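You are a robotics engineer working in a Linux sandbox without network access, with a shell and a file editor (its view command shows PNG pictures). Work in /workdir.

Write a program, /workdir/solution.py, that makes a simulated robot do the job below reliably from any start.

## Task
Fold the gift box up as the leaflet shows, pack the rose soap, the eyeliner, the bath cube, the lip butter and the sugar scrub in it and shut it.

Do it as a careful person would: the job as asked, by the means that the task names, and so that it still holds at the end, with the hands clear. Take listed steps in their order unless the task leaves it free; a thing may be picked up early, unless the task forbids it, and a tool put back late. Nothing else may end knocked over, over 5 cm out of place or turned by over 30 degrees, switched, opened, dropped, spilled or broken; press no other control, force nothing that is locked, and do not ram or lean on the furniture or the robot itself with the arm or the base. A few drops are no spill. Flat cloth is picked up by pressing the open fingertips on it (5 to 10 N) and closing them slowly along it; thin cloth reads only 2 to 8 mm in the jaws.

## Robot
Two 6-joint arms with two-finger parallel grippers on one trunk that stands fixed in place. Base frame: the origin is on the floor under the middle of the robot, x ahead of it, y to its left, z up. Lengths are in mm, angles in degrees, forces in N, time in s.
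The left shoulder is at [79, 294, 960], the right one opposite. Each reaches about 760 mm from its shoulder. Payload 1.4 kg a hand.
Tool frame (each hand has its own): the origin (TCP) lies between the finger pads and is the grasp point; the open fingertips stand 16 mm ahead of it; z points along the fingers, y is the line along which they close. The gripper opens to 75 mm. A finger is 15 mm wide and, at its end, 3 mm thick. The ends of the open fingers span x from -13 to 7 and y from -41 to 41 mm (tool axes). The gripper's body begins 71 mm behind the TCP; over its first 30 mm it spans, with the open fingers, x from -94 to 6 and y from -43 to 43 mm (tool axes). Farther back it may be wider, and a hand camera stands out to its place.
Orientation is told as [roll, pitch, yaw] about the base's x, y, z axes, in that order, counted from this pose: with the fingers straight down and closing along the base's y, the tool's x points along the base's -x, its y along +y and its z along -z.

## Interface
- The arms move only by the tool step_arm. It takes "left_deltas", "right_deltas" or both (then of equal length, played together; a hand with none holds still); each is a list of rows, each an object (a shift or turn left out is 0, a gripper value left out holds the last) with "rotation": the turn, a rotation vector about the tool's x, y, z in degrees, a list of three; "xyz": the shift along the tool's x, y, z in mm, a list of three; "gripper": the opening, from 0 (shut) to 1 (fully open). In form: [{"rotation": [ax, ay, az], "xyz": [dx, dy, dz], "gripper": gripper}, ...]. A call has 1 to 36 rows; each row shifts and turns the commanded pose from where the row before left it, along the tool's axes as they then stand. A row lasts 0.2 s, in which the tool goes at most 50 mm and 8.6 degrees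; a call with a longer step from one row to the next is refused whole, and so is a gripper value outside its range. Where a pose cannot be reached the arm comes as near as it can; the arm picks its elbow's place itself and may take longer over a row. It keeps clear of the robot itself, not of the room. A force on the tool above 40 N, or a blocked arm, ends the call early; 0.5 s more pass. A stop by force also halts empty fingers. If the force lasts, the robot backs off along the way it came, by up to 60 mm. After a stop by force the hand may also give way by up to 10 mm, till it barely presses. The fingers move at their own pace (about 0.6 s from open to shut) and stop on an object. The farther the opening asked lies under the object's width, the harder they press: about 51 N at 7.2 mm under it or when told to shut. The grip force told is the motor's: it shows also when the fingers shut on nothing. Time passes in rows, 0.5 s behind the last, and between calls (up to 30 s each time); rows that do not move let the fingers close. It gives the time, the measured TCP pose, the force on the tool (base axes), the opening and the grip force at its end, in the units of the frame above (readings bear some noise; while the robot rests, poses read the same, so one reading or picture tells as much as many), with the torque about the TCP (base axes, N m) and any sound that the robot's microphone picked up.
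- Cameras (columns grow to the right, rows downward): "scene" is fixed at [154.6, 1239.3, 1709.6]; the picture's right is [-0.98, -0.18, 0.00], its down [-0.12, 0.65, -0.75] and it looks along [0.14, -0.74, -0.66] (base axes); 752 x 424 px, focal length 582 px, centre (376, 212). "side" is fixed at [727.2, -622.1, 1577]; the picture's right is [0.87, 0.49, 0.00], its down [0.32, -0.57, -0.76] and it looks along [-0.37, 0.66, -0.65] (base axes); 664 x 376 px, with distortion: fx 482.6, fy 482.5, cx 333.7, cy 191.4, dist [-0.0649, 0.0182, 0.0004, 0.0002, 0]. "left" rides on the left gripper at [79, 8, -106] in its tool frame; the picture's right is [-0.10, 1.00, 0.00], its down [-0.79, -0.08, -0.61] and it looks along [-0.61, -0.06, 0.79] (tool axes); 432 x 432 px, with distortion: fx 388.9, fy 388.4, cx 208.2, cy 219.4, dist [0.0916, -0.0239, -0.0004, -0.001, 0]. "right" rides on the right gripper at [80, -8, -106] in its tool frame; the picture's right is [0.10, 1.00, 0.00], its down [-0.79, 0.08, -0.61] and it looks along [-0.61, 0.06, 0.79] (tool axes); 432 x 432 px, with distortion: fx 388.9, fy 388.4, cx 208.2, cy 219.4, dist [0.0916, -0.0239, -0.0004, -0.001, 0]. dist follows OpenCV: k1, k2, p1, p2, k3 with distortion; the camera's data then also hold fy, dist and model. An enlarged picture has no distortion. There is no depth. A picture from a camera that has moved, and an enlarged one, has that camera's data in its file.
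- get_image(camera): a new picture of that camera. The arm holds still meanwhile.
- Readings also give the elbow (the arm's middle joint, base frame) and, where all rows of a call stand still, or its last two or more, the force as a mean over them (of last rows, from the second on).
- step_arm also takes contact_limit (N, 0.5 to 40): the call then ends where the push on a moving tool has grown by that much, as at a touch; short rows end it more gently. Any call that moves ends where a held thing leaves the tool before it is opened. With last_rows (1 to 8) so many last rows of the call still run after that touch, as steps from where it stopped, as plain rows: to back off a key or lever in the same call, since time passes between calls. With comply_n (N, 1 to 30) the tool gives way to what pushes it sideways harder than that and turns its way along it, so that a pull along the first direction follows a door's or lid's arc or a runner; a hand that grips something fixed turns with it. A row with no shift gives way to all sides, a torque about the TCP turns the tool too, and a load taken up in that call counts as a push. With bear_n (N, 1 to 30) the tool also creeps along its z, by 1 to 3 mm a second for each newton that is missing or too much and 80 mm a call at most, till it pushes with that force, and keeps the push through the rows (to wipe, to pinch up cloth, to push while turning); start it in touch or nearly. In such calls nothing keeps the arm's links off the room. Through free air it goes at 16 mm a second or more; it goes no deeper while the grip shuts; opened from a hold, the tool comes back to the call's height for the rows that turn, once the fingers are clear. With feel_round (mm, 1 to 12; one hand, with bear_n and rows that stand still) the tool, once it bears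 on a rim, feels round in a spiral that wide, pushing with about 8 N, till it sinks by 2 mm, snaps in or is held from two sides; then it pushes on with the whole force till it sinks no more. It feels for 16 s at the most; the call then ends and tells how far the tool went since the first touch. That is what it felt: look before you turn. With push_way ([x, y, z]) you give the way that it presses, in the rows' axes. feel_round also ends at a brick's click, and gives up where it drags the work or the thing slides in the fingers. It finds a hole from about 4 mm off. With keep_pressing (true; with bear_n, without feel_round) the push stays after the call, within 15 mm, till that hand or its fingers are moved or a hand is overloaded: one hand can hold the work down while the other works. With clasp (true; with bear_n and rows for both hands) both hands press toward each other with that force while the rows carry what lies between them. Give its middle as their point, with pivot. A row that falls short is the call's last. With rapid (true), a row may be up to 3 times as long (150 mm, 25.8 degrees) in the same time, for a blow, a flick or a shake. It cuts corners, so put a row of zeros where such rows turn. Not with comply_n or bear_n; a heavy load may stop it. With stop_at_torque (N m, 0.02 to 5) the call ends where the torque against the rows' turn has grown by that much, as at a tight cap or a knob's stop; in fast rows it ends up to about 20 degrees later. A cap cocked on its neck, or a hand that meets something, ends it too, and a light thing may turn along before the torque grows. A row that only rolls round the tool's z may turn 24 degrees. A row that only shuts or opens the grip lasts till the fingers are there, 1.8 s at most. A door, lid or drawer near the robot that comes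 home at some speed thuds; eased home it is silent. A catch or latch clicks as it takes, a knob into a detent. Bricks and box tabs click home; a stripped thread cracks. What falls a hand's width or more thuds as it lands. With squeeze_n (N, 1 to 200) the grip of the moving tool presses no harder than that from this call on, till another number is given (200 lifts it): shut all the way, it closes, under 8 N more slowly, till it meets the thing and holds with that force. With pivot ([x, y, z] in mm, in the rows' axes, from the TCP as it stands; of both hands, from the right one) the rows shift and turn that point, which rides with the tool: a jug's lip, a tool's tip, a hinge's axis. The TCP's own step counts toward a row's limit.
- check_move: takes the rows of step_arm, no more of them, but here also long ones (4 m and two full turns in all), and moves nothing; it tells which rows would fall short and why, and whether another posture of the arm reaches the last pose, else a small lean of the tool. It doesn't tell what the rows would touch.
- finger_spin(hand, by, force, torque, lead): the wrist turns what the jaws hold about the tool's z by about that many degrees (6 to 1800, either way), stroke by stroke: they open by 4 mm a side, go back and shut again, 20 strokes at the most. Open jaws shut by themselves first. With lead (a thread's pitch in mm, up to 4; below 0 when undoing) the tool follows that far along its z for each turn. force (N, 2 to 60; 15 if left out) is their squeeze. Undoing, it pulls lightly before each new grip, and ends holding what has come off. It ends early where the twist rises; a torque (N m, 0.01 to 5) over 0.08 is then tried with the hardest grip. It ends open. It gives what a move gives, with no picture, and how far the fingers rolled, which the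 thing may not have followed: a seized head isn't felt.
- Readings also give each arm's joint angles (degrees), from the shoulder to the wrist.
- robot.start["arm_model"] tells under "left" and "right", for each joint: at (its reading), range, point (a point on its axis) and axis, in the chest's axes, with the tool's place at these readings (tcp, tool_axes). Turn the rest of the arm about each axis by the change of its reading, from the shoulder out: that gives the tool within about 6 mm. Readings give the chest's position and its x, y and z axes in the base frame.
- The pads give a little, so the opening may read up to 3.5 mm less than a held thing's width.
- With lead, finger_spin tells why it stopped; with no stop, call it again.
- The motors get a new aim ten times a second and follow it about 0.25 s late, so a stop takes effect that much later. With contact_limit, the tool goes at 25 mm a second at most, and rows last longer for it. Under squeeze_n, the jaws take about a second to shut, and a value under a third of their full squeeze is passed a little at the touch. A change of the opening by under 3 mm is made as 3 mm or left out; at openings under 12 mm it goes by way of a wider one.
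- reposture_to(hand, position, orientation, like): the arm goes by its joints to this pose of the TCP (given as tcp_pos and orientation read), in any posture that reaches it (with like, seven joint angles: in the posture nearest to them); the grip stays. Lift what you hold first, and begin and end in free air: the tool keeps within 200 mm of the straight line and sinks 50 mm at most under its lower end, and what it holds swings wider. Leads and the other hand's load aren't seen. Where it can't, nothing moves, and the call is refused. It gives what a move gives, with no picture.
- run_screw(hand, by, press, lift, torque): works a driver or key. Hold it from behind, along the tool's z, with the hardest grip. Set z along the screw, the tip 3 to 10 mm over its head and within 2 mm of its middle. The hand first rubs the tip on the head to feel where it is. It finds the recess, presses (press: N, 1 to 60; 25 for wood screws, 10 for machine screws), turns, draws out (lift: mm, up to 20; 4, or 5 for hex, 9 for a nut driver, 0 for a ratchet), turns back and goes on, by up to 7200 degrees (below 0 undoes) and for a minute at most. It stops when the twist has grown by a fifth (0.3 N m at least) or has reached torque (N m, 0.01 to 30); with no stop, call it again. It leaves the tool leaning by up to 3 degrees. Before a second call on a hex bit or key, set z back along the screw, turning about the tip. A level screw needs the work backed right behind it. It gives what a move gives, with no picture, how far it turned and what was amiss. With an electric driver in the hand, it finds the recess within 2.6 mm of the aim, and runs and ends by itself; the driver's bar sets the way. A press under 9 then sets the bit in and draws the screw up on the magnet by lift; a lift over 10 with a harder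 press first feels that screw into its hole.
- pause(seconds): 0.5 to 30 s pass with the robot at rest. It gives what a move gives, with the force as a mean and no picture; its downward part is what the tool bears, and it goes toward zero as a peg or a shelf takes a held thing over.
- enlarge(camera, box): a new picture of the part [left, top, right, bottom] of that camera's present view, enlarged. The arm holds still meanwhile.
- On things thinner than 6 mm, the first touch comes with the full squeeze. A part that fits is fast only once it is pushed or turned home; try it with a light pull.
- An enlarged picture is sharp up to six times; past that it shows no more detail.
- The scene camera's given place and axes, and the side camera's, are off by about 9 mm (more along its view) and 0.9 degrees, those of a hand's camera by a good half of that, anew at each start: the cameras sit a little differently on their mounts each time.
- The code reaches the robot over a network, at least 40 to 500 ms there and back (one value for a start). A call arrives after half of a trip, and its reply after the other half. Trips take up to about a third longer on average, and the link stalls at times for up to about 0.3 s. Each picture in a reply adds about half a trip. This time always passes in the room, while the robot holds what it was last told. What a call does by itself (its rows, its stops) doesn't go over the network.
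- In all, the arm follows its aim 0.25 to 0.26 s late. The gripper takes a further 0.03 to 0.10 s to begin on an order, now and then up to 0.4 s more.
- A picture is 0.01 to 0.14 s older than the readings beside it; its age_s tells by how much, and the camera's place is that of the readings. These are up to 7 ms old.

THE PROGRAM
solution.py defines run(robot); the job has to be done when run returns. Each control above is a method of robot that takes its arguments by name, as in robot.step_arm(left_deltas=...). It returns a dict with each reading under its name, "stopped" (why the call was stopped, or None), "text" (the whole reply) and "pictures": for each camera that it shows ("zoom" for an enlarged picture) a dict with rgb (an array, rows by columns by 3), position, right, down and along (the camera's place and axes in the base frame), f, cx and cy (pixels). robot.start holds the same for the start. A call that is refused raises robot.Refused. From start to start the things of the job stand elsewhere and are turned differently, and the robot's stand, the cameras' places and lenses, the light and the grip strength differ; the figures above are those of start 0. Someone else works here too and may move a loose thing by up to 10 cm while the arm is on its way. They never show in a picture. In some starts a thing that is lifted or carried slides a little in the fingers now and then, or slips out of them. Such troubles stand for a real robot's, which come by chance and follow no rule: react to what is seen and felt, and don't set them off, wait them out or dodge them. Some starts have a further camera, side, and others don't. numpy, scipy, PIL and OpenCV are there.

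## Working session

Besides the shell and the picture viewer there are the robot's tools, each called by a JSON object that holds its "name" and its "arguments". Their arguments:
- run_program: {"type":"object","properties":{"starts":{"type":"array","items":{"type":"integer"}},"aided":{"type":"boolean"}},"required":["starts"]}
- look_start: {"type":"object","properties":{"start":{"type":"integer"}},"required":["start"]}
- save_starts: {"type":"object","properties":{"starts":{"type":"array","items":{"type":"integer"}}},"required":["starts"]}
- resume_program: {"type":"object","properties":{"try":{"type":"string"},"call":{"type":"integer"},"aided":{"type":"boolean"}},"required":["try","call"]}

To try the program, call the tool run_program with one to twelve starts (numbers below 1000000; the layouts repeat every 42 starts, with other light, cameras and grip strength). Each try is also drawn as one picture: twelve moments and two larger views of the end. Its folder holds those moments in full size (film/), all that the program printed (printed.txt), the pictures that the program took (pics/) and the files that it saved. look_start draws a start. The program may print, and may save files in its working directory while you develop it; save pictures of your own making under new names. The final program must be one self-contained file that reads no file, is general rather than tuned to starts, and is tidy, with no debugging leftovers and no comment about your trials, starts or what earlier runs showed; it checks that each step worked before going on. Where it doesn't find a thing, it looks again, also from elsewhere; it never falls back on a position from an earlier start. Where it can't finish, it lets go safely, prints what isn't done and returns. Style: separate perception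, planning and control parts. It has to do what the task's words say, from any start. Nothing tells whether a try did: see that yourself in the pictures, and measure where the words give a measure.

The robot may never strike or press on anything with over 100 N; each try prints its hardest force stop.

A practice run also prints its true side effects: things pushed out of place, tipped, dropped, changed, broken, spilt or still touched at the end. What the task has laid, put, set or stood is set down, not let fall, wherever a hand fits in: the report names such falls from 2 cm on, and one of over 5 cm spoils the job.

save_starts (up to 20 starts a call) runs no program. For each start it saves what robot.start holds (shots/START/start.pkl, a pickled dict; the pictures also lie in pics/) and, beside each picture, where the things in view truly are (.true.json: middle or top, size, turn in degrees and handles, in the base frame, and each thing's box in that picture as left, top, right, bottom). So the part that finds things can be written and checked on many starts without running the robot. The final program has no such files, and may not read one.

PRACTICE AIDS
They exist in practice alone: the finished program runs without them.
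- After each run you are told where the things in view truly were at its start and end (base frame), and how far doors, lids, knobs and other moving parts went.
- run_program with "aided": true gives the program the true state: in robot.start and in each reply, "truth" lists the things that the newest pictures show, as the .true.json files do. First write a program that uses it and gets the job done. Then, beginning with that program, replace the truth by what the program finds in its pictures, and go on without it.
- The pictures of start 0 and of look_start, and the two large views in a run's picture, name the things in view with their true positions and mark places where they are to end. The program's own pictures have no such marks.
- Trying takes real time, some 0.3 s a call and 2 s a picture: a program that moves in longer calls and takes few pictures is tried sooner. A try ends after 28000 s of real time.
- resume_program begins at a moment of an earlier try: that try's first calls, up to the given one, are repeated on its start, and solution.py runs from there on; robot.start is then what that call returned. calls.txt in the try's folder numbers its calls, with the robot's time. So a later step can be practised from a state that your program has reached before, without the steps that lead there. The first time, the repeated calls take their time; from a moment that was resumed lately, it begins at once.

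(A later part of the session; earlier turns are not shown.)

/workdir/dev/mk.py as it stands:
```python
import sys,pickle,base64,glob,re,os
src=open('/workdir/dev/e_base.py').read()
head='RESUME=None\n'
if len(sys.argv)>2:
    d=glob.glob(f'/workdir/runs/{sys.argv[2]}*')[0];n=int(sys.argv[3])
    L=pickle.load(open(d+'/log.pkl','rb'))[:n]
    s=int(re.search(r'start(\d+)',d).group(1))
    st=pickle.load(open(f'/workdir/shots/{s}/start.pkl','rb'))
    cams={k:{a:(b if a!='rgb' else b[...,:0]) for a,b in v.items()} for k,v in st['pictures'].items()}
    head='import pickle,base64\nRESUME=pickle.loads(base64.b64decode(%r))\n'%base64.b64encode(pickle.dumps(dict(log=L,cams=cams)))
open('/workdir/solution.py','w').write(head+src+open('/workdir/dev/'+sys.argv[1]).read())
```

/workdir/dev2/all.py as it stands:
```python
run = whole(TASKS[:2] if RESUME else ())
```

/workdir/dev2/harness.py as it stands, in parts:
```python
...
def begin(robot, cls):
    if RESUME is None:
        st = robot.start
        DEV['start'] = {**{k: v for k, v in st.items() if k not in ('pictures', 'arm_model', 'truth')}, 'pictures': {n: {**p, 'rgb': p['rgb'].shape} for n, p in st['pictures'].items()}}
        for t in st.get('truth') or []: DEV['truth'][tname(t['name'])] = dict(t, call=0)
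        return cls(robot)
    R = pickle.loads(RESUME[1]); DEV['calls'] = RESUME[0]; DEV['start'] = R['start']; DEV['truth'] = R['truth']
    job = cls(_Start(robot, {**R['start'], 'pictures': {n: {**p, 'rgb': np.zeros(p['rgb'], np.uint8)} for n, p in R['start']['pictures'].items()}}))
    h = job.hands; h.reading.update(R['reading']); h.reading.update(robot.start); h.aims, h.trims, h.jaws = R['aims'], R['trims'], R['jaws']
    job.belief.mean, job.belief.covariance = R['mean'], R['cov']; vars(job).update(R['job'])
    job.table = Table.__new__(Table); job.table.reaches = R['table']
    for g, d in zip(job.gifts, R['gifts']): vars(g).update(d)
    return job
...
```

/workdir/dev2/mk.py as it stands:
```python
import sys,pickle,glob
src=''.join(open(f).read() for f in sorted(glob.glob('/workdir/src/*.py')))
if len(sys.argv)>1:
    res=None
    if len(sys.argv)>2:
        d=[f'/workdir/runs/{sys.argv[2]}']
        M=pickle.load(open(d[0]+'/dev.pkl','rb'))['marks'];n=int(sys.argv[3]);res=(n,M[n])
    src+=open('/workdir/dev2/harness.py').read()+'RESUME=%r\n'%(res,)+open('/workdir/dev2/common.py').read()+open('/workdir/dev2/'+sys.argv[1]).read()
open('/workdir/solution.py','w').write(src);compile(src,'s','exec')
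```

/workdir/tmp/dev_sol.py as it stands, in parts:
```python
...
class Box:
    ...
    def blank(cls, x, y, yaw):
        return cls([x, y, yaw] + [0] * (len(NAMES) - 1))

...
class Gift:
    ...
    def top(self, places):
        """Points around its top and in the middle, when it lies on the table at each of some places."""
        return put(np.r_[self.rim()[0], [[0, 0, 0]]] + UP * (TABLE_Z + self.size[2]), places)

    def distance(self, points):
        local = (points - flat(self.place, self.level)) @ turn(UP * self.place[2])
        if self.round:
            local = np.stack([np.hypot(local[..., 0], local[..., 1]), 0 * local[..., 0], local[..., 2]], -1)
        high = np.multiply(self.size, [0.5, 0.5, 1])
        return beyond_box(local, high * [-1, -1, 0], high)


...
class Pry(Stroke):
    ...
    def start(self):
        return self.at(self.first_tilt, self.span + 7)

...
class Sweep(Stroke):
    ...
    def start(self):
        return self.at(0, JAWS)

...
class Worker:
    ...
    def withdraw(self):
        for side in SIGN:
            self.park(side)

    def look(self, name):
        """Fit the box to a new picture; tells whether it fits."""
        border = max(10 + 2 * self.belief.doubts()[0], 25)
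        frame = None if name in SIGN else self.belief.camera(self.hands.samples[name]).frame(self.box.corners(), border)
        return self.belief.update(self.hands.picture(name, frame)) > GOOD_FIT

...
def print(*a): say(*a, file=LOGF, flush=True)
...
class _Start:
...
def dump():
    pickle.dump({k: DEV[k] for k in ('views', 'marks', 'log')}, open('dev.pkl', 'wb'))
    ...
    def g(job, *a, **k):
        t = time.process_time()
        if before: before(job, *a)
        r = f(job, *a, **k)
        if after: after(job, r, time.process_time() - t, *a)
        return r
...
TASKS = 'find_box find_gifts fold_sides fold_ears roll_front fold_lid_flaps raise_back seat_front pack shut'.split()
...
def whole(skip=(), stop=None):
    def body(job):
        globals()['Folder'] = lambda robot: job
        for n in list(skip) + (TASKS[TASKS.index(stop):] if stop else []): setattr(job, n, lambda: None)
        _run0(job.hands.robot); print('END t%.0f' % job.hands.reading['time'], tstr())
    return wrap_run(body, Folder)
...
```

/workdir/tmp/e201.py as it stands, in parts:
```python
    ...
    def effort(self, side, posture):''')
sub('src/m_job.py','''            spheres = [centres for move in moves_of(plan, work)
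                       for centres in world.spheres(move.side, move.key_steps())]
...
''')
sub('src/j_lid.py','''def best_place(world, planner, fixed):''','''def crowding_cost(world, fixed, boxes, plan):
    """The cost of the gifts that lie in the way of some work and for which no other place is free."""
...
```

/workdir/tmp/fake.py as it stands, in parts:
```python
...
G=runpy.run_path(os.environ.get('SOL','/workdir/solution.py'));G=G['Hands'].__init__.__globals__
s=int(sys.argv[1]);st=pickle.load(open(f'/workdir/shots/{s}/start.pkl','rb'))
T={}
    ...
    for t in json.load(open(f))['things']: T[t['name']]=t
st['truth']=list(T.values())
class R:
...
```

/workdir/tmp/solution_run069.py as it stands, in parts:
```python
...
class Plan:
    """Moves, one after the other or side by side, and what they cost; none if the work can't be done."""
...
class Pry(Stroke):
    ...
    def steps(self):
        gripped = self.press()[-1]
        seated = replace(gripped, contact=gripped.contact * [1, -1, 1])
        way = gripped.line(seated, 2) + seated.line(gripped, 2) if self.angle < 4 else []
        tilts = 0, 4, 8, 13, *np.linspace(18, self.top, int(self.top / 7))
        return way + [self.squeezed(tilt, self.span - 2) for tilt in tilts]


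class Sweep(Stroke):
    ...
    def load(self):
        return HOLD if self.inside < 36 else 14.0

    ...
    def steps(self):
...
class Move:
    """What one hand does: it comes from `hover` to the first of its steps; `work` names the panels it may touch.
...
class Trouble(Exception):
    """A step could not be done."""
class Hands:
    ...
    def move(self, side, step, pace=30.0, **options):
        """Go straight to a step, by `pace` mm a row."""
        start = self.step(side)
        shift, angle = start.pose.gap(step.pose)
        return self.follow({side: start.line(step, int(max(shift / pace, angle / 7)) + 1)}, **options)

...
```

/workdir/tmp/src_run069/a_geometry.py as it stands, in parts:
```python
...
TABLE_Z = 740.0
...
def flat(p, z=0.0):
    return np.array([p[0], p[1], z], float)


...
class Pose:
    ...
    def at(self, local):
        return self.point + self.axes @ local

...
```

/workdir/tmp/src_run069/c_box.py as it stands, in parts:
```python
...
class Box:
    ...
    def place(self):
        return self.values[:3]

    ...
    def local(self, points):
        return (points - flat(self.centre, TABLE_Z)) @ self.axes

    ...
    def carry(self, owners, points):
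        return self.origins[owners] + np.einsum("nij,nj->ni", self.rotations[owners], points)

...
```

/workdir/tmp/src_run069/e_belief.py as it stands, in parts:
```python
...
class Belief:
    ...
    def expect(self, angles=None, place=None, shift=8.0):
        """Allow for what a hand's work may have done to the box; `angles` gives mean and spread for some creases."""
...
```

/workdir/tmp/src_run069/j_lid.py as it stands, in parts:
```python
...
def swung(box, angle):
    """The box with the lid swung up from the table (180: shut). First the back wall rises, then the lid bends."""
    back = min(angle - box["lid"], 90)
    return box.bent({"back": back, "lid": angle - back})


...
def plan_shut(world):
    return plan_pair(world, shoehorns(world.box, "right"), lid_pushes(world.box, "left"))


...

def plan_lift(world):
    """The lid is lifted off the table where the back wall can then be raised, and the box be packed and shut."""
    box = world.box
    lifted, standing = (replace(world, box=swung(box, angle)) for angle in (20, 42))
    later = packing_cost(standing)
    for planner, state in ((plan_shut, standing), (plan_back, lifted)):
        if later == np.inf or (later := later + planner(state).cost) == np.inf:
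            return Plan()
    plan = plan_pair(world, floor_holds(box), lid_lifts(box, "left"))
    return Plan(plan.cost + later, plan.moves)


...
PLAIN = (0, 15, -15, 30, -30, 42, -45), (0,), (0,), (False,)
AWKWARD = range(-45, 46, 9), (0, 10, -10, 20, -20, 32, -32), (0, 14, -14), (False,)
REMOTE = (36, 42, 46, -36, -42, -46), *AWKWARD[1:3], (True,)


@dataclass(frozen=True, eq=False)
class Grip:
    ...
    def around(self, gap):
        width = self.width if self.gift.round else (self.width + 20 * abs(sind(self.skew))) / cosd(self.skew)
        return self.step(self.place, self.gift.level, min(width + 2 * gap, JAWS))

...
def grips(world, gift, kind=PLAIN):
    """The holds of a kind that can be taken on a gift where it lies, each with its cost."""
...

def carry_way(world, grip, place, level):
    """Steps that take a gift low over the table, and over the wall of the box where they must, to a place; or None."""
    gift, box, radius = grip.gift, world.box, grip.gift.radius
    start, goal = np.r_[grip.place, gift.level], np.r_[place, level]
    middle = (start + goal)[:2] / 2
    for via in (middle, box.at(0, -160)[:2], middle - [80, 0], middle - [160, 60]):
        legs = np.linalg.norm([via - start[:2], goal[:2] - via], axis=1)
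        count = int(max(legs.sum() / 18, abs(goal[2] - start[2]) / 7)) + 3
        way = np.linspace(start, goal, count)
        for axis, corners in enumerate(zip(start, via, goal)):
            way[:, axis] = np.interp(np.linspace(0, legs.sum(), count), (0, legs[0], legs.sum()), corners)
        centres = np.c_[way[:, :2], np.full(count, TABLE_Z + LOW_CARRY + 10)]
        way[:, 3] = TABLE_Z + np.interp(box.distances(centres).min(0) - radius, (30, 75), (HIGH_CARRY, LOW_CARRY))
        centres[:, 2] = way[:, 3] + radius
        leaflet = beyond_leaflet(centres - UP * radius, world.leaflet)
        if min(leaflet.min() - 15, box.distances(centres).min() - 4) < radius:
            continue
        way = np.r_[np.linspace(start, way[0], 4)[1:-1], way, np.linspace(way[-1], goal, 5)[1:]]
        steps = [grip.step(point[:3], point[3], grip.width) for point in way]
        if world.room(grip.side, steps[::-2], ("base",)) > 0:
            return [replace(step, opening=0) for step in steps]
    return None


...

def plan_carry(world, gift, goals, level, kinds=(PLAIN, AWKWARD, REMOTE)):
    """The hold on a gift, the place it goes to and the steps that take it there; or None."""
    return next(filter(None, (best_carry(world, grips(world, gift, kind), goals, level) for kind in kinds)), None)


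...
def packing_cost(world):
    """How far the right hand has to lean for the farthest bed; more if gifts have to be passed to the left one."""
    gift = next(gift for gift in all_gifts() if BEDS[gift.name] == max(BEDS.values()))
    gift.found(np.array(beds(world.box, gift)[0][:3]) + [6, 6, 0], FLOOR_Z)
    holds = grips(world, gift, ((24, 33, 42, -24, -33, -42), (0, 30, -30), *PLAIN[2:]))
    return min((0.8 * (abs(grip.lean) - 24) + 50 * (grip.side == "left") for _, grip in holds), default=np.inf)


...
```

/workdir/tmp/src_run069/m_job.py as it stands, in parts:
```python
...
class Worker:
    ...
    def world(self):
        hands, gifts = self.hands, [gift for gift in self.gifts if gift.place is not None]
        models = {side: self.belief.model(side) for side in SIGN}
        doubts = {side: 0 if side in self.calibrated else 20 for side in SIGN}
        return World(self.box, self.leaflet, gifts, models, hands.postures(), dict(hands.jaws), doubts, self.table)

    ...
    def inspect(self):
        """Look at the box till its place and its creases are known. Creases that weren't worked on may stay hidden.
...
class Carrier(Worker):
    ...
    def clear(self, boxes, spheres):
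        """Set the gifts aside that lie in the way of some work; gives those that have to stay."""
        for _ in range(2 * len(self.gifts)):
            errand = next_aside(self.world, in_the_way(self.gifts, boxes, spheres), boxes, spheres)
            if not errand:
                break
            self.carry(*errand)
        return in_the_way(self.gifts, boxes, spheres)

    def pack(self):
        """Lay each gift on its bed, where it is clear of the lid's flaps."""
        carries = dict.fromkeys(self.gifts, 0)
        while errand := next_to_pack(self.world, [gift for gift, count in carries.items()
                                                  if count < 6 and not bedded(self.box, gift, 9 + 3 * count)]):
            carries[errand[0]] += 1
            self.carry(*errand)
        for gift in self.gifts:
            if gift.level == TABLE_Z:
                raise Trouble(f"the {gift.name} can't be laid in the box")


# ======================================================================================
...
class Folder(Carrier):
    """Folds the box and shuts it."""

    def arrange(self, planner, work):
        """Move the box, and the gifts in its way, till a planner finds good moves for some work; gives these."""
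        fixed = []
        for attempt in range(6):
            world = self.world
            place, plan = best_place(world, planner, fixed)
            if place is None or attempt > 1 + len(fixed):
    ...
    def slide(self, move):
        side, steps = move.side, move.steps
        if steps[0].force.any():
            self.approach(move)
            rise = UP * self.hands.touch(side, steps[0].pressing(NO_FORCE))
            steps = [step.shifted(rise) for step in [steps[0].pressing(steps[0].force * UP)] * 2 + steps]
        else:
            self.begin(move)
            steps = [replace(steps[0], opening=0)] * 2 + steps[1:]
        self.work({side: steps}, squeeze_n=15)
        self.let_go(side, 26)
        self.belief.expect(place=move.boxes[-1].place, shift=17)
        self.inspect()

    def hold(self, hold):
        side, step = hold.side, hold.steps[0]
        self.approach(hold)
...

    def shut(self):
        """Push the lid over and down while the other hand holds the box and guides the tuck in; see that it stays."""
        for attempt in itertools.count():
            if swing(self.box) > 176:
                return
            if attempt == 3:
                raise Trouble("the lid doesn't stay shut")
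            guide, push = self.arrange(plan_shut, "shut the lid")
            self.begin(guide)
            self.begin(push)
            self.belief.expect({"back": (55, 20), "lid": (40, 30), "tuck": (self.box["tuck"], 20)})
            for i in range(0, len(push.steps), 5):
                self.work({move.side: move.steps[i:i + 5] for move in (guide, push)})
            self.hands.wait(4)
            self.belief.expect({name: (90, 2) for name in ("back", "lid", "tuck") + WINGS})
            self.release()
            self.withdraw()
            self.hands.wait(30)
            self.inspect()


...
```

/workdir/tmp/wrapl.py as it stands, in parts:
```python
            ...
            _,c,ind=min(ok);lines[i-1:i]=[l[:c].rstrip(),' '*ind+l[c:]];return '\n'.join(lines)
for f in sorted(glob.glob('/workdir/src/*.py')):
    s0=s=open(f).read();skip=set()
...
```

```bash
cd /workdir && sed -n 1,85p src/i_pairs.py; sed -n 178,245p src/c_box.py
```

```text
# ======================================================================================
# Planning: folding with two hands
# ======================================================================================

@dataclass(frozen=True, eq=False)
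class Move:
    """What one hand does: it comes from `hover` to the first of its steps; `work` names the panels it may touch.

    `boxes` holds the box's state at each step. The hand stays a while after `peak` steps, so that the crease sets.
    """
    side: str
    hover: Step
    steps: list
    work: tuple
    cost: float
    boxes: list = None
    peak: int = None

    def key_steps(self):
        return self.steps[:-1:max(len(self.steps) // 8, 1)] + [self.steps[-1], self.hover]

    def room(self, world):
        if not self.boxes:
            return world.room(self.side, self.key_steps(), self.work)
        room = replace(world, box=self.boxes[0]).room(self.side, [self.hover, self.steps[0]], self.work)
        for i in range(len(self.steps) - 1, 0, -4):
            if room > 0:
                room = min(room, replace(world, box=self.boxes[i]).room(self.side, [self.steps[i]], self.work))
        return room


def feasible(world, moves, count):
    """The cheapest moves that an arm can make, with their cost and spheres."""
    found = []
    for move in sorted(moves, key=lambda move: move.cost):
        room = move.room(world)
        if room > 0:
            found.append((move.cost + 0.5 * max(12 - room, 0), move, world.spheres(move.side, move.key_steps())))
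            if len(found) == count:
                break
    return found


def plan_one(world, moves):
    """The best of some moves while the other arm stays where it is."""
    plans = [Plan(cost + 0.03 * world.effort(move.side, world.posture(move.side, move.hover)), (move,))
             for cost, move, _ in feasible(world, moves, 10)]
    return min(plans, key=lambda plan: plan.cost, default=Plan())


def plan_pair(world, holds, moves):
    """The best pair of a hold for one hand and a move for the other."""
    best, pairs = Plan(), []
    for side in SIGN:
        if found := feasible(world.alone(side), [move for move in moves if move.side == side], 30):
            partners = feasible(world.alone(OTHER[side]), [hold for hold in holds if hold.side != side], 200)
            pairs += itertools.product(partners, found)
    pairs.sort(key=lambda pair: pair[0][0] + pair[1][0])
    for (hold_cost, hold, holding), (move_cost, move, moving) in pairs:
        if hold_cost + move_cost >= best.cost:
            break
        room = min((between_arms(moving, centres) - RADII).min() for centres in holding[:-1])
        cost = hold_cost + move_cost + 0.5 * max(20 - room, 0)
        if room > 0 and cost < best.cost:
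            best = Plan(cost, (hold, move))
    return best


def holds_on(box, side, spots, force):
    """Ways to press panels that lie on the table down with the shut fingers; a spot is panel, u, v and cost."""
    holds = []
    for (name, u, v, cost), yaw, lean in itertools.product(spots, range(0, 360, 30), (0, 15, -15, 28, -28)):
        step = fingertip_at(box.at(u, v, CARD), hand_axes(heading(yaw), 0, lean), -UP, force)
        hover = step.pressing(NO_FORCE).shifted(UP * HOVER)
        holds.append(Move(side, hover, [step], (name, "front", "top"), cost + 0.5 * abs(lean)))
    return holds


def ear_pushes(box, side, ear, peak):
    """Ways to push an ear round with the shut fingers.

    At first the fingertips lead and push low and far out, or else the side wall would tip in and jam the ear on the
    card below. That matters less once the wall's other ear props it.

@dataclass(eq=False)
class Gift:
    """A gift: its size and range of hues (none for black), and once it is found its place (x, y, yaw) and level."""
    name: str
    size: tuple
    round: bool
    hues: tuple
    place: np.ndarray = None
    level: float = TABLE_Z
    set_down: bool = False

    @property
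    def radius(self):
        return self.size[0] / 2 if self.round else np.hypot(*self.size[:2]) / 2

    @property
    def period(self):
        return 90 if self.size[0] == self.size[1] else 180

    @property
    def middle(self):
        return flat(self.place, self.level + self.size[2] / 2)

    def found(self, place, level):
        """Take a new place; of the turns that look alike, the one nearest to the last is kept."""
        if self.place is not None:
            place = flat(place, self.place[2] + (0 if self.round else wrap(place[2] - self.place[2], self.period)))
        self.place, self.level = place, level

    def rim(self):
        """Points around its foot and the outward directions there, in its own axes."""
        if self.round:
            outward = np.array([heading(angle) for angle in range(0, 360, 15)])
            return outward * self.radius, outward
        outward = np.repeat([X, Y, -X, -Y], 6, 0)
        along = np.cross(UP, outward) * np.tile(np.linspace(-0.8, 0.8, 6), 4)[:, None]
        return (outward + along) * self.size / 2, outward

    def top(self, places):
        """Points around its top and in the middle, when it lies on the table at each of some places."""
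        return put(np.r_[self.rim()[0], [[0, 0, 0]]] + UP * (TABLE_Z + self.size[2]), places)

    def distance(self, points):
        local = (points - flat(self.place, self.level)) @ turn(UP * self.place[2])
        if self.round:
            local = np.stack([np.hypot(local[..., 0], local[..., 1]), 0 * local[..., 0], local[..., 2]], -1)
        high = np.multiply(self.size, [0.5, 0.5, 1])
        return beyond_box(local, high * [-1, -1, 0], high)


def all_gifts():
    return [Gift("rose soap", (60, 40, 20), False, (305, 361)), Gift("eyeliner", (75, 20, 18), False, None),
            Gift("bath cube", (38, 38, 20), False, (85, 200)), Gift("lip butter", (38, 38, 19), True, (33, 70)),
            Gift("sugar scrub", (42, 42, 20), True, (200, 232))]


class Table:
    """The part of the table that is known to be there: between the things on it, about square to the robot."""
    DIRECTIONS = np.array([heading(side + skew) for side in range(0, 360, 90) for skew in (-8, 0, 8)])

    def __init__(self, box, leaflet, gifts):
        middles = [gift.middle for gift in gifts]
        points = np.vstack([box.corners(["base"]), box.at(0, 220), put(LEAFLET, leaflet), middles])
        self.reaches = (points @ self.DIRECTIONS.T).max(0)

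    def beyond(self, points):
        return (points @ self.DIRECTIONS.T - self.reaches).max(-1)
```

```bash
cd /workdir && cat tmp/ed.py && cat > tmp/e142.py <<'E'
exec(open('/workdir/tmp/ed.py').read())
E
python3 - <<'E'
def ed(f,a,b):
    p='/workdir/src/'+f; s=open(p).read(); assert s.count(a)==1,(f,a,s.count(a)); open(p,'w').write(s.replace(a,b))
ed('j_lid.py','''def plan_lift(world):
    """The lid is lifted off the table where the back wall can then be raised, and the box be packed and shut."""
    box = world.box
    lifted, standing = (replace(world, box=swung(box, angle)) for angle in (20, 42))
    later = packing_cost(standing)
    for planner, state in ((plan_shut, standing), (plan_back, lifted)):
        if later == np.inf or (later := later + planner(state).cost) == np.inf:
            return Plan()
''','''def plan_pack(world):
    """The box is packed where a hand reaches the gifts' beds, and where it can then be shut."""
    cost = packing_cost(world)
    plan = plan_shut(world) if cost < np.inf else Plan()
    return Plan(plan.cost + cost, plan.moves)


def plan_lift(world):
    """The lid is lifted off the table where the back wall can then be raised and the box be packed."""
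    box, later = world.box, 0.0
    for planner, angle in ((plan_pack, 42), (plan_back, 20)):
        if (later := later + planner(replace(world, box=swung(box, angle))).cost) == np.inf:
            return Plan()
''')
ed('j_lid.py','''REMOTE = (36, 42, 46, -36, -42, -46), *AWKWARD[1:3], (True,)
''','''REMOTE = (36, 42, 46, -36, -42, -46), *AWKWARD[1:3], (True,)
KINDS = PLAIN, AWKWARD, REMOTE
''')
ed('j_lid.py','level, kinds=(PLAIN, AWKWARD, REMOTE)):','level, kinds=KINDS):')
ed('j_lid.py','''def carry_way(world, grip, place, level):''','''def plan_reach(world, gift):
    """A hand's move to a gift; it costs the more, the fewer holds there are to choose from."""
    holds = [grip for kind in KINDS for _, grip in grips(world, gift, kind)]
    if not holds:
        return Plan()
    cost, grip = 20 + 200 / len(holds), holds[0]
    return Plan(cost, (Move(grip.side, grip.lookout, [grip.around(9)], (), cost),))


def carry_way(world, grip, place, level):''')
ed('j_lid.py','holds = grips(world, gift, ((24,','holds = grips(replace(world, gifts=[]), gift, ((24,')
ed('m_job.py','''    def pack(self):
        """Lay each gift on its bed, where it is clear of the lid's flaps."""''','''    def lay_in(self):
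        """Lay each gift that can be brought there on its bed, where it is clear of the lid's flaps."""''')
ed('m_job.py','''            self.carry(*errand)
        for gift in self.gifts:
            if gift.level == TABLE_Z:
                raise Trouble(f"the {gift.name} can't be laid in the box")
''','''            self.carry(*errand)
''')
ed('m_job.py','''    def shut(self):''','''    def pack(self):
        """Lay the gifts in. For one that is left, the box is slid out of the hand's way, then to a better place."""
        self.lay_in()
        for gift in self.gifts:
            for planner in (lambda world: plan_reach(world, gift), plan_pack):
                if gift.level == TABLE_Z:
                    self.arrange(planner, f"pack the {gift.name}")
                    self.lay_in()
            if gift.level == TABLE_Z:
                raise Trouble(f"the {gift.name} can't be laid in the box")

    def shut(self):''')
ed('m_job.py','''        side, steps = move.side, move.steps
        if steps[0].force.any():''','''        side, steps, before = move.side, move.steps, self.box
        if steps[0].force.any():''')
ed('m_job.py','''        self.belief.expect(place=move.boxes[-1].place, shift=17)
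        self.inspect()
''','''        self.belief.expect(place=move.boxes[-1].place, shift=17)
        self.inspect()
        for gift in self.gifts:
            gift.ride(before, self.box)
''')
ed('m_job.py','"""Folds the box and shuts it."""','"""Folds the box, packs it and shuts it."""')
ed('c_box.py','''    def rim(self):
        """Points around its foot''','''    def ride(self, before, after):
        """Go along with the box, if it lies in it."""
        if self.level > TABLE_Z:
            turned = after.place[2] - before.place[2]
            self.place = flat(after.at(*before.local(self.middle)[:2]), self.place[2] + turned)

    def rim(self):
        """Points around its foot''')
E
python3 tmp/wrapl.py; grep -n -B1 -A8 "def box(self)" src/e_belief.py; grep -n -A14 "^class Box" src/c_box.py;  grep -n -A3 "^def flat" src/a_geometry.py
python3 - <<'E'
import pickle
M=pickle.load(open('/workdir/runs/063_start632/dev.pkl','rb'))['marks']
for k,m in list(M.items())[-12:]:
    m=pickle.loads(m); print(k,m['tag'],[(g['place'].round().tolist(),g['level']) for g in m['gifts']], m['job'].keys(), m['job'].get('busy'))
E
```

```text
def ed(f,*pairs):
    p='/workdir/src/%s.py'%f if '/' not in f else '/workdir/'+f;s=open(p).read()
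    for a,b in zip(pairs[::2],pairs[1::2]):
        assert a in s,(f,a); s=s.replace(a,b)
    open(p,'w').write(s)
def between(f,a,b,new):
    p='/workdir/src/%s.py'%f if '/' not in f else '/workdir/'+f;s=open(p).read();i=s.index(a);j=s.index(b,i) if b else len(s)
    open(p,'w').write(s[:i]+new+s[j:])
34-    @property
35:    def box(self):
36-        return Box(self.mean[:BOX_VALUES])
37-
38-    def spread(self, name):
39-        return np.sqrt(self.covariance[Box.slot(name), Box.slot(name)])
40-
41-    def model(self, side):
42-        return ArmModel(side, self.mean[BLOCKS[side]])
43-
77:class Box:
78-    """The box's state: x, y and yaw of its base, then the angle of each crease."""
79-
80-    def __init__(self, values):
81-        self.values = np.array(values, float)
82-        self.axes = turn(UP * self.values[2])
83-        self.centre = flat(self.values, TABLE_Z + CARD / 2)
84-        rotations, origins = [self.axes], [self.centre]
85-        for name, angle in zip(NAMES[1:], self.values[3:]):
86-            panel = PANELS[name]
87-            rotation, origin = rotations[INDEX[panel.parent]], origins[INDEX[panel.parent]]
88-            hinge = flat(panel.hinge)
89-            bent = rotation @ turn([panel.outward[1] * angle, -panel.outward[0] * angle, 0])
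90-            rotations.append(bent)
91-            origins.append(origin + (rotation - bent) @ hinge)
62:def flat(p, z=0.0):
63-    return np.array([p[0], p[1], z], float)
64-
65-
624 seen [([574.0, -217.0, -23.0], 740.0), ([701.0, -96.0, -16.0], 740.0), ([420.0, -164.0, -90.0], 740.0), ([420.0, -235.0, 0.0], 740.0), ([602.0, -117.0, 0.0], 740.0)] dict_keys(['leaflet', 'calibrated', 'busy', 'random', 'off']) set()
640 raise_back [([574.0, -217.0, -23.0], 740.0), ([701.0, -96.0, -16.0], 740.0), ([420.0, -164.0, -90.0], 740.0), ([420.0, -235.0, 0.0], 740.0), ([602.0, -117.0, 0.0], 740.0)] dict_keys(['leaflet', 'calibrated', 'busy', 'random', 'off']) set()
652 seat_front [([574.0, -217.0, -23.0], 740.0), ([701.0, -96.0, -16.0], 740.0), ([420.0, -164.0, -90.0], 740.0), ([420.0, -235.0, 0.0], 740.0), ([602.0, -117.0, 0.0], 740.0)] dict_keys(['leaflet', 'calibrated', 'busy', 'random', 'off']) set()
671 carried [([424.0, -5.0, 1.0], 743.0), ([701.0, -96.0, -16.0], 740.0), ([420.0, -164.0, -90.0], 740.0), ([420.0, -235.0, 0.0], 740.0), ([602.0, -117.0, 0.0], 740.0)] dict_keys(['leaflet', 'calibrated', 'busy', 'random', 'off']) set()
688 carried [([424.0, -5.0, 1.0], 743.0), ([701.0, -96.0, -16.0], 740.0), ([486.0, -3.0, 1.0], 743.0), ([420.0, -235.0, 0.0], 740.0), ([602.0, -117.0, 0.0], 740.0)] dict_keys(['leaflet', 'calibrated', 'busy', 'random', 'off']) set()
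699 carried [([424.0, -5.0, 1.0], 743.0), ([701.0, -96.0, -16.0], 740.0), ([486.0, -3.0, 1.0], 743.0), ([425.0, -52.0, 1.0], 743.0), ([602.0, -117.0, 0.0], 740.0)] dict_keys(['leaflet', 'calibrated', 'busy', 'random', 'off']) set()
716 carried [([424.0, -5.0, 1.0], 743.0), ([701.0, -96.0, -16.0], 740.0), ([486.0, -3.0, 1.0], 743.0), ([425.0, -52.0, 1.0], 743.0), ([487.0, -47.0, 61.0], 743.0)] dict_keys(['leaflet', 'calibrated', 'busy', 'random', 'off']) set()
721 seen [([424.0, -5.0, 1.0], 743.0), ([701.0, -96.0, -16.0], 740.0), ([486.0, -3.0, 1.0], 743.0), ([425.0, -52.0, 1.0], 743.0), ([487.0, -47.0, 61.0], 743.0)] dict_keys(['leaflet', 'calibrated', 'busy', 'random', 'off']) set()
728 find_gifts [([424.0, -5.0, 1.0], 743.0), ([703.0, -101.0, -15.0], 740.0), ([486.0, -3.0, 1.0], 743.0), ([425.0, -52.0, 1.0], 743.0), ([487.0, -47.0, 61.0], 743.0)] dict_keys(['leaflet', 'calibrated', 'busy', 'random', 'off']) set()
748 carried [([424.0, -5.0, 1.0], 743.0), ([560.0, -188.0, 44.0], 740.0), ([486.0, -3.0, 1.0], 743.0), ([425.0, -52.0, 1.0], 743.0), ([487.0, -47.0, 61.0], 743.0)] dict_keys(['leaflet', 'calibrated', 'busy', 'random', 'off']) set()
764 pack [([424.0, -5.0, 1.0], 743.0), ([459.0, -88.0, 1.0], 743.0), ([486.0, -3.0, 1.0], 743.0), ([425.0, -52.0, 1.0], 743.0), ([487.0, -47.0, 61.0], 743.0)] dict_keys(['leaflet', 'calibrated', 'busy', 'random', 'off']) set()
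791 shut [([424.0, -5.0, 1.0], 743.0), ([459.0, -88.0, 1.0], 743.0), ([486.0, -3.0, 1.0], 743.0), ([425.0, -52.0, 1.0], 743.0), ([487.0, -47.0, 61.0], 743.0)] dict_keys(['leaflet', 'calibrated', 'busy', 'random', 'off']) set()
```

```bash
cd /workdir && sed -i "s/vars(job).update(R\['job'\])$/vars(job).update(R['job']); job.busy = list(job.busy)/" dev2/harness.py && cat > dev2/x14.py <<'E'
run = whole(TASKS[:8])
E
python3 dev2/mk.py x14.py 063_start632 716; cp solution.py tmp/dev_sol2.py; python3 dev2/mk.py; ls shots | tr '\n' ' '; time SOL=/workdir/tmp/dev_sol2.py python3 tmp/fake.py 506 q; grep -v "^  " tmp/log506.txt | cut -c1-220
```

```text
0 1 10 11 12 13 14 15 16 17 18 19 2 20 21 22 23 24 25 26 27 28 29 3 30 31 32 33 34 35 36 37 38 39 4 40 41 42 43 44 45 5 504 505 506 507 508 509 510 511 512 513 514 515 516 517 518 519 520 521 522 523 524 525 526 527 528 529 530 531 532 533 534 535 536 537 538 539 540 541 542 543 6 7 715 722 8 9 SLIDE [455.4 -40.5   0.6] [435.  90.   0.] ('left side',) l at [-81   0  23] z [-0.  0. -1.] x [-0.  1.  0.] c1
SEEN n0 435,90,0 bac=34 fro=90 inn=85 lbe=86 lfe=88 ls=91 lw=90 rbe=85 rfe=88 rs=90 rw=92 top=95 tuc=64
PLAN 722 48s r at [ 270 -186   11] z [ 0.7 -0.  -0.7] x [-0.6  0.4 -0.7] c27
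CARRY 724 eyeliner right 90 45 [701 -96 -15] [ 580 -190  -15]
CARRY 741 eyeliner right 90 15 [ 580 -190  -15] [435  42   0]
MARK pack 754 t1387 wall52 cpu53 453,-35,1 
PLAN 754 1s r at [-20 -80  35] z [ 0.   0.7 -0.8] x [-1.  0.  0.] c2 | l at [  1 261  68] z [ 0.  -0.6 -0.8] x [-0.5 -0.7  0.5] c8
SEEN n0 435,90,0 bac=90 fro=90 inn=85 lbe=86 lfe=88 ls=91 lw=90 lid=90 rbe=85 rfe=88 rs=90 rw=90 top=95 tuc=90
MARK shut 778 t1427 wall54 cpu54 453,-35,1 
The box is folded, packed and shut.
END t1430 453,-35,1 
real	0m54.161s
user	0m53.924s
sys	0m0.400s
```

```bash
cd /workdir && cat > tmp/t143.py <<'E'
import json,glob,pickle,numpy as np,os
L={}
for s in range(42):
    T={}
    for k in (s,s+504,s+42):
        for f in glob.glob(f'/workdir/shots/{k}/pics/*.true.json'):
            for t in json.load(open(f))['things']: T[t['name']]=t
    L[s]=T
names=set().union(*L.values()); print([n for n in names if not n.startswith('gift box ')])
G=['rose soap','eyeliner','bath cube','lip butter','sugar scrub']
lf=[n for n in names if 'leaflet' in n]
out={}
for s,T in L.items():
    P=lambda n:[*T[n]['centre'][:2],T[n]['yaw']] if n in T else None
    leaf=None
    for k in (s+504,s):
        if os.path.exists(f'/workdir/tmp/dev{k}.pkl') and leaf is None:
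            M=pickle.load(open(f'/workdir/tmp/dev{k}.pkl','rb'))['marks']
            for m in M.values():
                try: leaf=pickle.loads(m)['job']['leaflet']
                except Exception as e: pass
    out[s]=dict(box=P('gift box'),leaf=leaf,gifts=[P(g) for g in G])
    g=np.array([x for x in out[s]['gifts'] if x])
    print(s,np.round(out[s]['box']),None if leaf is None else np.round(leaf),len(g),g[:,0].min(),g[:,0].max(),g[:,1].min(),g[:,1].max(),'%.0f'%np.hypot(g[:,0]-60,g[:,1]+300).max())
pickle.dump(out,open('/workdir/tmp/layouts.pkl','wb'))
E
python3 tmp/t143.py; for f in runs/06[0-8]*/log.txt; do awk -v f=$f '/^MARK raise_back/{p=1} p&&/^SLIDE/{print f, $0}' $f; done | cut -c1-150 | head
```

```text
['sugar scrub', 'gift box', 'lip butter', 'bath cube', 'eyeliner', 'rose soap']
0 [437. 259. -14.] [612. 281.  -8.] 5 253.0 500.0 -143.0 22.0 545
1 [514. 307.  -5.] [750. 209.  12.] 5 423.0 664.0 -175.0 58.0 659
2 [458. 144.  -8.] [734. 194.  15.] 5 419.0 699.0 -230.0 -93.0 672
3 [347.  72.   8.] [606. 169. -19.] 5 217.0 550.0 -255.0 -102.0 515
4 [408. 129.  10.] [588. 188.  13.] 5 325.0 617.0 -295.0 -152.0 563
5 [422.  99. -12.] [575. 197.  -9.] 5 242.0 538.0 -300.0 -117.0 489
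6 [420.  95.  24.] [669.  41.  -3.] 5 320.0 501.0 -297.0 -172.0 448
7 [452. 157.  -6.] [650. 262.   2.] 5 287.0 604.0 -180.0 -98.0 571
8 [399. 260.  41.] [572. 188.  18.] 5 258.0 461.0 -140.0 10.0 507
9 [464.  82.   0.] [719. 141. -12.] 5 333.0 637.0 -273.0 -173.0 583
10 [463. 307.   4.] [653. 334.  -8.] 5 335.0 610.0 -176.0 58.0 626
11 [319. 124.  -5.] [947. 112.   0.] 5 204.0 528.0 -303.0 -142.0 468
12 [389. 325. -13.] [638. 184.  16.] 5 325.0 526.0 -106.0 76.0 541
13 [414. 364.  -8.] [606. 328.   3.] 5 328.0 509.0 -130.0 78.0 587
14 [480. 154. -18.] [778. 225.  -4.] 5 380.0 641.0 -158.0 -62.0 627
15 [384. 291.  13.] [625. 244.  13.] 5 316.0 632.0 -106.0 66.0 635
16 [459. 121.   1.] [725.  81. -10.] 5 306.0 605.0 -203.0 -41.0 595
17 [407.  90. -27.] [619. 138. -17.] 5 351.0 623.0 -274.0 -169.0 565
18 [385. 137.   7.] [631.  47. -14.] 5 220.0 443.0 -300.0 -125.0 411
19 [458.  25.  -5.] [653.  -9.  -3.] 5 270.0 559.0 -352.0 -222.0 503
20 [373.  31.   2.] [676. 123.  24.] 5 357.0 593.0 -300.0 23.0 598
21 [308. 177.   5.] [531. 253.  -5.] 5 243.0 475.0 -198.0 -67.0 452
22 [344. 311. -27.] [591. 341.   1.] 5 300.0 521.0 -139.0 92.0 567
23 [553. 228.  22.] [719.  56.  14.] 5 414.0 656.0 -242.0 -1.0 599
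24 [404. 108. -19.] [609. 209.   5.] 5 272.0 578.0 -195.0 -84.0 561
25 [401. 240.   8.] [630. 315.  -2.] 5 336.0 653.0 -150.0 3.0 653
26 [455. 260.  23.] [699. 278.   8.] 5 341.0 666.0 -123.0 29.0 668
27 [413. 115.  31.] [636.  64. -16.] 5 261.0 592.0 -257.0 -50.0 537
28 [392. 109.  -7.] [716. 169. -15.] 5 353.0 634.0 -308.0 -139.0 588
29 [366. 305. -12.] [588. 266. -10.] 5 267.0 543.0 -161.0 18.0 503
30 [417.  99.  17.] [593. 129.  -3.] 5 204.0 484.0 -355.0 -127.0 428
31 [456. 225.   4.] [644. 244.  -3.] 5 271.0 457.0 -154.0 81.0 455
32 [411. 189. -25.] [628. 117. -24.] 5 260.0 507.0 -239.0 -107.0 481
33 [427. 309.  -5.] [758. 334.  12.] 5 360.0 697.0 -131.0 80.0 729
34 [482. 201.   6.] [647. 331.   0.] 5 416.0 648.0 -213.0 -59.0 622
35 [351. 242.   7.] [638. 194.  -5.] 5 218.0 453.0 -161.0 30.0 467
36 [465. 211.   2.] [724. 244. -22.] 5 330.0 696.0 -244.0 -57.0 671
37 [493. 233. -19.] [708. 231.   4.] 5 325.0 630.0 -179.0 -36.0 596
38 [498. 166.  -8.] [734.  30. -16.] 5 409.0 686.0 -267.0 -76.0 627
39 [409. 241.  42.] [608. 314.  10.] 5 233.0 491.0 -134.0 34.0 467
40 [461.  93.  16.] [736. -11.   8.] 5 446.0 617.0 -310.0 -153.0 560
41 [411. 112.  10.] [669. 151. -10.] 5 337.0 630.0 -253.0 -164.0 573
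```

```bash
cd /workdir && python3 - <<'E'
s=open('tmp/fake.py').read()
s=s.replace("s=int(sys.argv[1]);st=pickle.load(open(f'/workdir/shots/{s}/start.pkl','rb'))","seed=int(sys.argv[1]);s=504;st=pickle.load(open(f'/workdir/shots/{s}/start.pkl','rb'))")
s=s.replace("st['truth']=list(T.values())","""L=pickle.load(open('/workdir/tmp/layouts.pkl','rb'));rng=np.random.default_rng(seed)
def layout():
    while True:
        A,B=L[rng.integers(42)],L[rng.integers(42)]
        if abs(A['box'][0]-B['box'][0])>35: continue
        sh=np.r_[rng.uniform(-12,12),rng.uniform(-40,40),0];place=A['box']+sh+[0,0,rng.uniform(-10,10)]
        leaf=np.array(B['leaf'])+np.r_[place[:2]-B['box'][:2],0];box=G['Box'].blank(*place)
        if G['beyond_leaflet'](box.carry(G['EDGE_PANEL'],G['EDGE_POINT']),leaf).min()<3: continue
        g=np.array(A['gifts'])+sh;lo,hi=g[:,:2].min(0)-10,g[:,:2].max(0)+10;done=[]
        for gift in G['all_gifts']():
            for _ in range(200):
                gift.place=np.r_[rng.uniform(lo,hi),rng.uniform(-180,180)];top=gift.top(gift.place)
                if G['beyond_work'](top,[box])>12 and G['beyond_leaflet'](top,leaf).min()>40 and all(o.distance(top).min()>17 for o in done) and np.hypot(gift.place[0]-60,abs(gift.place[1])-300)<680:
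                    done.append(gift);break
        if len(done)==5: return place,leaf,done
PLACE,LEAF,GIFTS=layout()
T={k:v for k,v in T.items() if 'now' not in v}
for n,p in [('gift box',PLACE)]+[(g.name,g.place) for g in GIFTS]: T[n]=dict(T[n],centre=[*p[:2],741],yaw=p[2])
st['truth']=list(T.values())
def _find(job):
    job.belief.mean[:3]=PLACE;job.leaflet=LEAF;job.calibrated={'left','right'};job.look('scene')
    G['print']('LAYOUT',PLACE,LEAF,[g.place.round().tolist() for g in GIFTS]);job.withdraw()
G['Folder'].find_box=_find;s=seed""")
open('tmp/fake2.py','w').write(s)
E
python3 dev2/mk.py all.py; cp solution.py tmp/dev_sol.py; python3 dev2/mk.py x14.py 063_start632 716
cat > tmp/syn.sh <<'E'
cd /workdir; for s in "$@"; do echo $s; done | SOL=/workdir/tmp/dev_sol.py OMP_NUM_THREADS=1 xargs -P2 -I{} timeout 1200 python3 tmp/fake2.py {} q >/workdir/tmp/syn.out 2>&1
E
nohup setsid bash tmp/syn.sh $(seq 2000 2099) >/dev/null 2>&1 &
sleep 25; cat tmp/syn.out; grep -v "^  " tmp/log2000.txt | cut -c1-200; grep -v "^  " tmp/log2001.txt | cut -c1-200
```

```text
cat: tmp/syn.out: No such file or directory
grep: tmp/log2000.txt: No such file or directory
grep: tmp/log2001.txt: No such file or directory
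```

```bash
cd /workdir; which nohup setsid seq; cat tmp/syn.sh; ls tmp/fake2.py; ps aux | grep fake | head
```

```text
/bin/nohup
/bin/seq
cd /workdir; for s in "$@"; do echo $s; done | SOL=/workdir/tmp/dev_sol.py OMP_NUM_THREADS=1 xargs -P2 -I{} timeout 1200 python3 tmp/fake2.py {} q >/workdir/tmp/syn.out 2>&1
tmp/fake2.py
agent    20942  0.0  0.0   4320  2676 ?        S    00:46   0:00 grep fakewhich: no setsid in (/usr/local/sbin:/usr/local/bin:/usr/sbin:/usr/bin:/sbin:/bin)
```

```bash
cd /workdir; nohup bash tmp/syn.sh $(seq 2000 2099) >/dev/null 2>&1 &
sleep 25; cd /workdir; cat tmp/syn.out; grep -v "^  " tmp/log2000.txt | cut -c1-200; grep -v "^  " tmp/log2001.txt | cut -c1-200
```

```text
LAYOUT [387.6 260.5  43.9] [610.6 209.5 -15.5] [[297.0, 14.0, -32.0], [356.0, -139.0, -142.0], [237.0, -87.0, -48.0], [392.0, -52.0, -16.0], [304.0, -66.0, -126.0]]
MARK find_gifts 17 t20 wall1 cpu1 387,260,43 
PLAN 17 0s Pry rs a0 in3 top50 lean0 K1.3
SEEN n0 387,260,43 rs=14
PLAN 27 0s Pry rs a14 in3 top50 lean0 K1.3
SEEN n0 387,260,43 rs=28
PLAN 37 0s Pry rs a28 in3 top50 lean0 K1.3
SEEN n0 387,260,43 rs=42
PLAN 47 0s Sweep rs a42 in29 top45 lean0 K1.4
SEEN n0 387,260,43 rs=83
PLAN 58 0s Pry ls a0 in3 top45 lean0 K2.1
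SEEN n0 387,260,43 ls=14 rs=83
PLAN 68 0s Pry ls a14 in3 top45 lean0 K2.1
SEEN n0 387,260,43 ls=28 rs=83
PLAN 78 0s Pry ls a28 in3 top45 lean0 K2.0
SEEN n0 387,260,43 ls=42 rs=83
PLAN 88 0s Sweep ls a42 in29 top45 lean0 K2.4
SEEN n0 387,260,43 ls=83 rs=83
MARK fold_sides 99 t150 wall2 cpu2 387,260,43 
PLAN 99 0s Pry inn a0 in3 top50 lean0 K1.1
SEEN n0 387,260,43 inn=14 ls=83 rs=83
PLAN 109 0s Pry inn a12 in3 top50 lean0 K1.0
SEEN n0 387,260,43 inn=26 ls=83 rs=83
LAYOUT [429.9 257.   -4.8] [641.6 304.5 -16.9] [[351.0, -93.0, 179.0], [445.0, -114.0, 36.0], [362.0, -20.0, 123.0], [277.0, -23.0, -102.0], [238.0, 22.0, -161.0]]
MARK find_gifts 17 t19 wall1 cpu1 429,257,-4 
PLAN 17 0s Pry rs a0 in3 top50 lean0 K1.0
SEEN n0 429,257,-4 rs=14
PLAN 27 0s Pry rs a14 in3 top50 lean0 K1.0
SEEN n0 429,257,-4 rs=28
PLAN 37 0s Pry rs a28 in3 top50 lean0 K1.0
SEEN n0 429,257,-4 rs=42
PLAN 47 0s Sweep rs a42 in29 top45 lean0 K1.1
SEEN n0 429,257,-4 rs=83
PLAN 58 0s Pry ls a0 in3 top40 lean-15 K2.7
SEEN n0 429,257,-4 ls=14 rs=83
PLAN 68 0s Pry ls a14 in3 top35 lean-15 K2.4
SEEN n0 429,257,-4 ls=28 rs=83
PLAN 79 0s Pry ls a28 in3 top35 lean-15 K2.4
SEEN n0 429,257,-4 ls=42 rs=83
PLAN 89 0s Sweep ls a42 in29 top35 lean0 K3.0
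SEEN n0 429,257,-4 ls=83 rs=83
MARK fold_sides 100 t155 wall2 cpu2 429,257,-4 
PLAN 100 0s Pry inn a0 in3 top50 lean0 K1.3
SEEN n0 429,257,-4 inn=14 ls=83 rs=83
PLAN 110 0s Pry inn a12 in3 top50 lean0 K1.3
SEEN n0 429,257,-4 inn=26 ls=83 rs=83
PLAN 120 1s r at [ -48 -114    4] z [-0.1  0.2 -1. ] x [-0.6  0.8  0.3] c8 | l at [-108  120   10] z [ 0.3 -0.2 -0.9] x [ 0.3 -0.9  0.3] c4
SEEN n0 429,257,-4 inn=26 lbe=85 ls=79 rs=83
PLAN 135 1s r at [ -48 -114    4] z [-0.1  0.2 -1. ] x [-0.6  0.8  0.3] c8 | l at [121 114   9] z [ 0.2 -0.  -1. ] x [-0.3 -0.9 -0.1] c20
SEEN n0 429,257,-4 inn=26 lbe=85 ls=79 rbe=85 rs=79
```

{"name": "resume_program", "arguments": {"try": "063_start632", "call": 716, "aided": true}}

```text
start 632: the program ran to its end; ended at 1577 s after 100 calls; force stops 1, the hardest at 42 N; side effects: none; picture: runs/070_start632/film.png
truly, at the start (base frame, mm): gift box middle [458.0, 144.0, 741.0], turned -8.0 degrees; rose soap middle [572.0, -213.0, 750.0], turned -23.0 degrees; gift box inside top [458.0, 146.0, 743.0], turned -8.0 degrees; eyeliner middle [699.0, -93.0, 749.0], turned 166.0 degrees; bath cube middle [420.0, -161.0, 750.0], turned 0.0 degrees; lip butter middle [419.0, -230.0, 749.0], turned 19.0 degrees; sugar scrub middle [600.0, -114.0, 750.0], turned -34.0 degrees; gift box left front ear middle [334.0, 48.0, 741.0], turned to -0.0 degrees (shut 90.0, open 0.0); gift box left side middle [351.0, 160.0, 741.0], turned to -0.0 degrees (shut 90.0, open 0.0); gift box front wall middle [441.0, 32.0, 741.0], turned to -0.0 degrees (shut 90.0, open 0.0); gift box wall top middle [437.0, 2.0, 741.0], turned to -0.0 degrees (shut 90.0, open 0.0); gift box inner wall middle [432.0, -27.0, 741.0], turned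 to -0.0 degrees (shut 90.0, open 0.0); gift box left back ear middle [367.0, 271.0, 741.0], turned to 0.0 degrees (shut 90.0, open 0.0); gift box back wall middle [474.0, 256.0, 741.0], turned to -0.0 degrees (shut 90.0, open 0.0); gift box right front ear middle [548.0, 17.0, 741.0], turned to -0.0 degrees (shut 90.0, open 0.0); gift box right side middle [565.0, 128.0, 741.0], turned to -0.0 degrees (shut 90.0, open 0.0)
truly, at the end (base frame, mm): gift box middle [429.0, 65.0, 741.0], turned 0.0 degrees; rose soap middle [398.0, 103.0, 753.0], turned -1.0 degrees; gift box inside top [429.0, 66.0, 743.0], turned 0.0 degrees; eyeliner middle [427.0, 17.0, 752.0], turned 179.0 degrees; bath cube middle [461.0, 103.0, 753.0], turned 89.0 degrees; lip butter middle [399.0, 55.0, 753.0], turned 18.0 degrees; sugar scrub middle [459.0, 56.0, 753.0], turned 26.0 degrees
truly, parts that move: gift box left front ear turns from 90 (shut) to 0 (open) degrees: -0 at the start, -3.7 to 147.6 on the way, 89.6 at the end; gift box left side turns from 90 (shut) to 0 (open) degrees: -0 at the start, -0 to 136.6 on the way, 89.8 at the end; gift box front wall turns from 90 (shut) to 0 (open) degrees: -0 at the start, -0.5 to 90.7 on the way, 89.5 at the end; gift box wall top turns from 90 (shut) to 0 (open) degrees: -0 at the start, -0 to 91.7 on the way, 89.6 at the end; gift box inner wall turns from 90 (shut) to 0 (open) degrees: -0 at the start, -0 to 120.9 on the way, 89.6 at the end; gift box left back ear turns from 90 (shut) to 0 (open) degrees: 0 at the start, -3.7 to 150.9 on the way, 86.6 at the end; gift box back wall turns from 90 (shut) to 0 (open) degrees: -0 at the start, -0.2 to 90.2 on the way, 87.7 at the end; gift box right front ear turns from 90 (shut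) to 0 (open) degrees: -0 at the start, -27.8 to 150.9 on the way, 89.6 at the end
```

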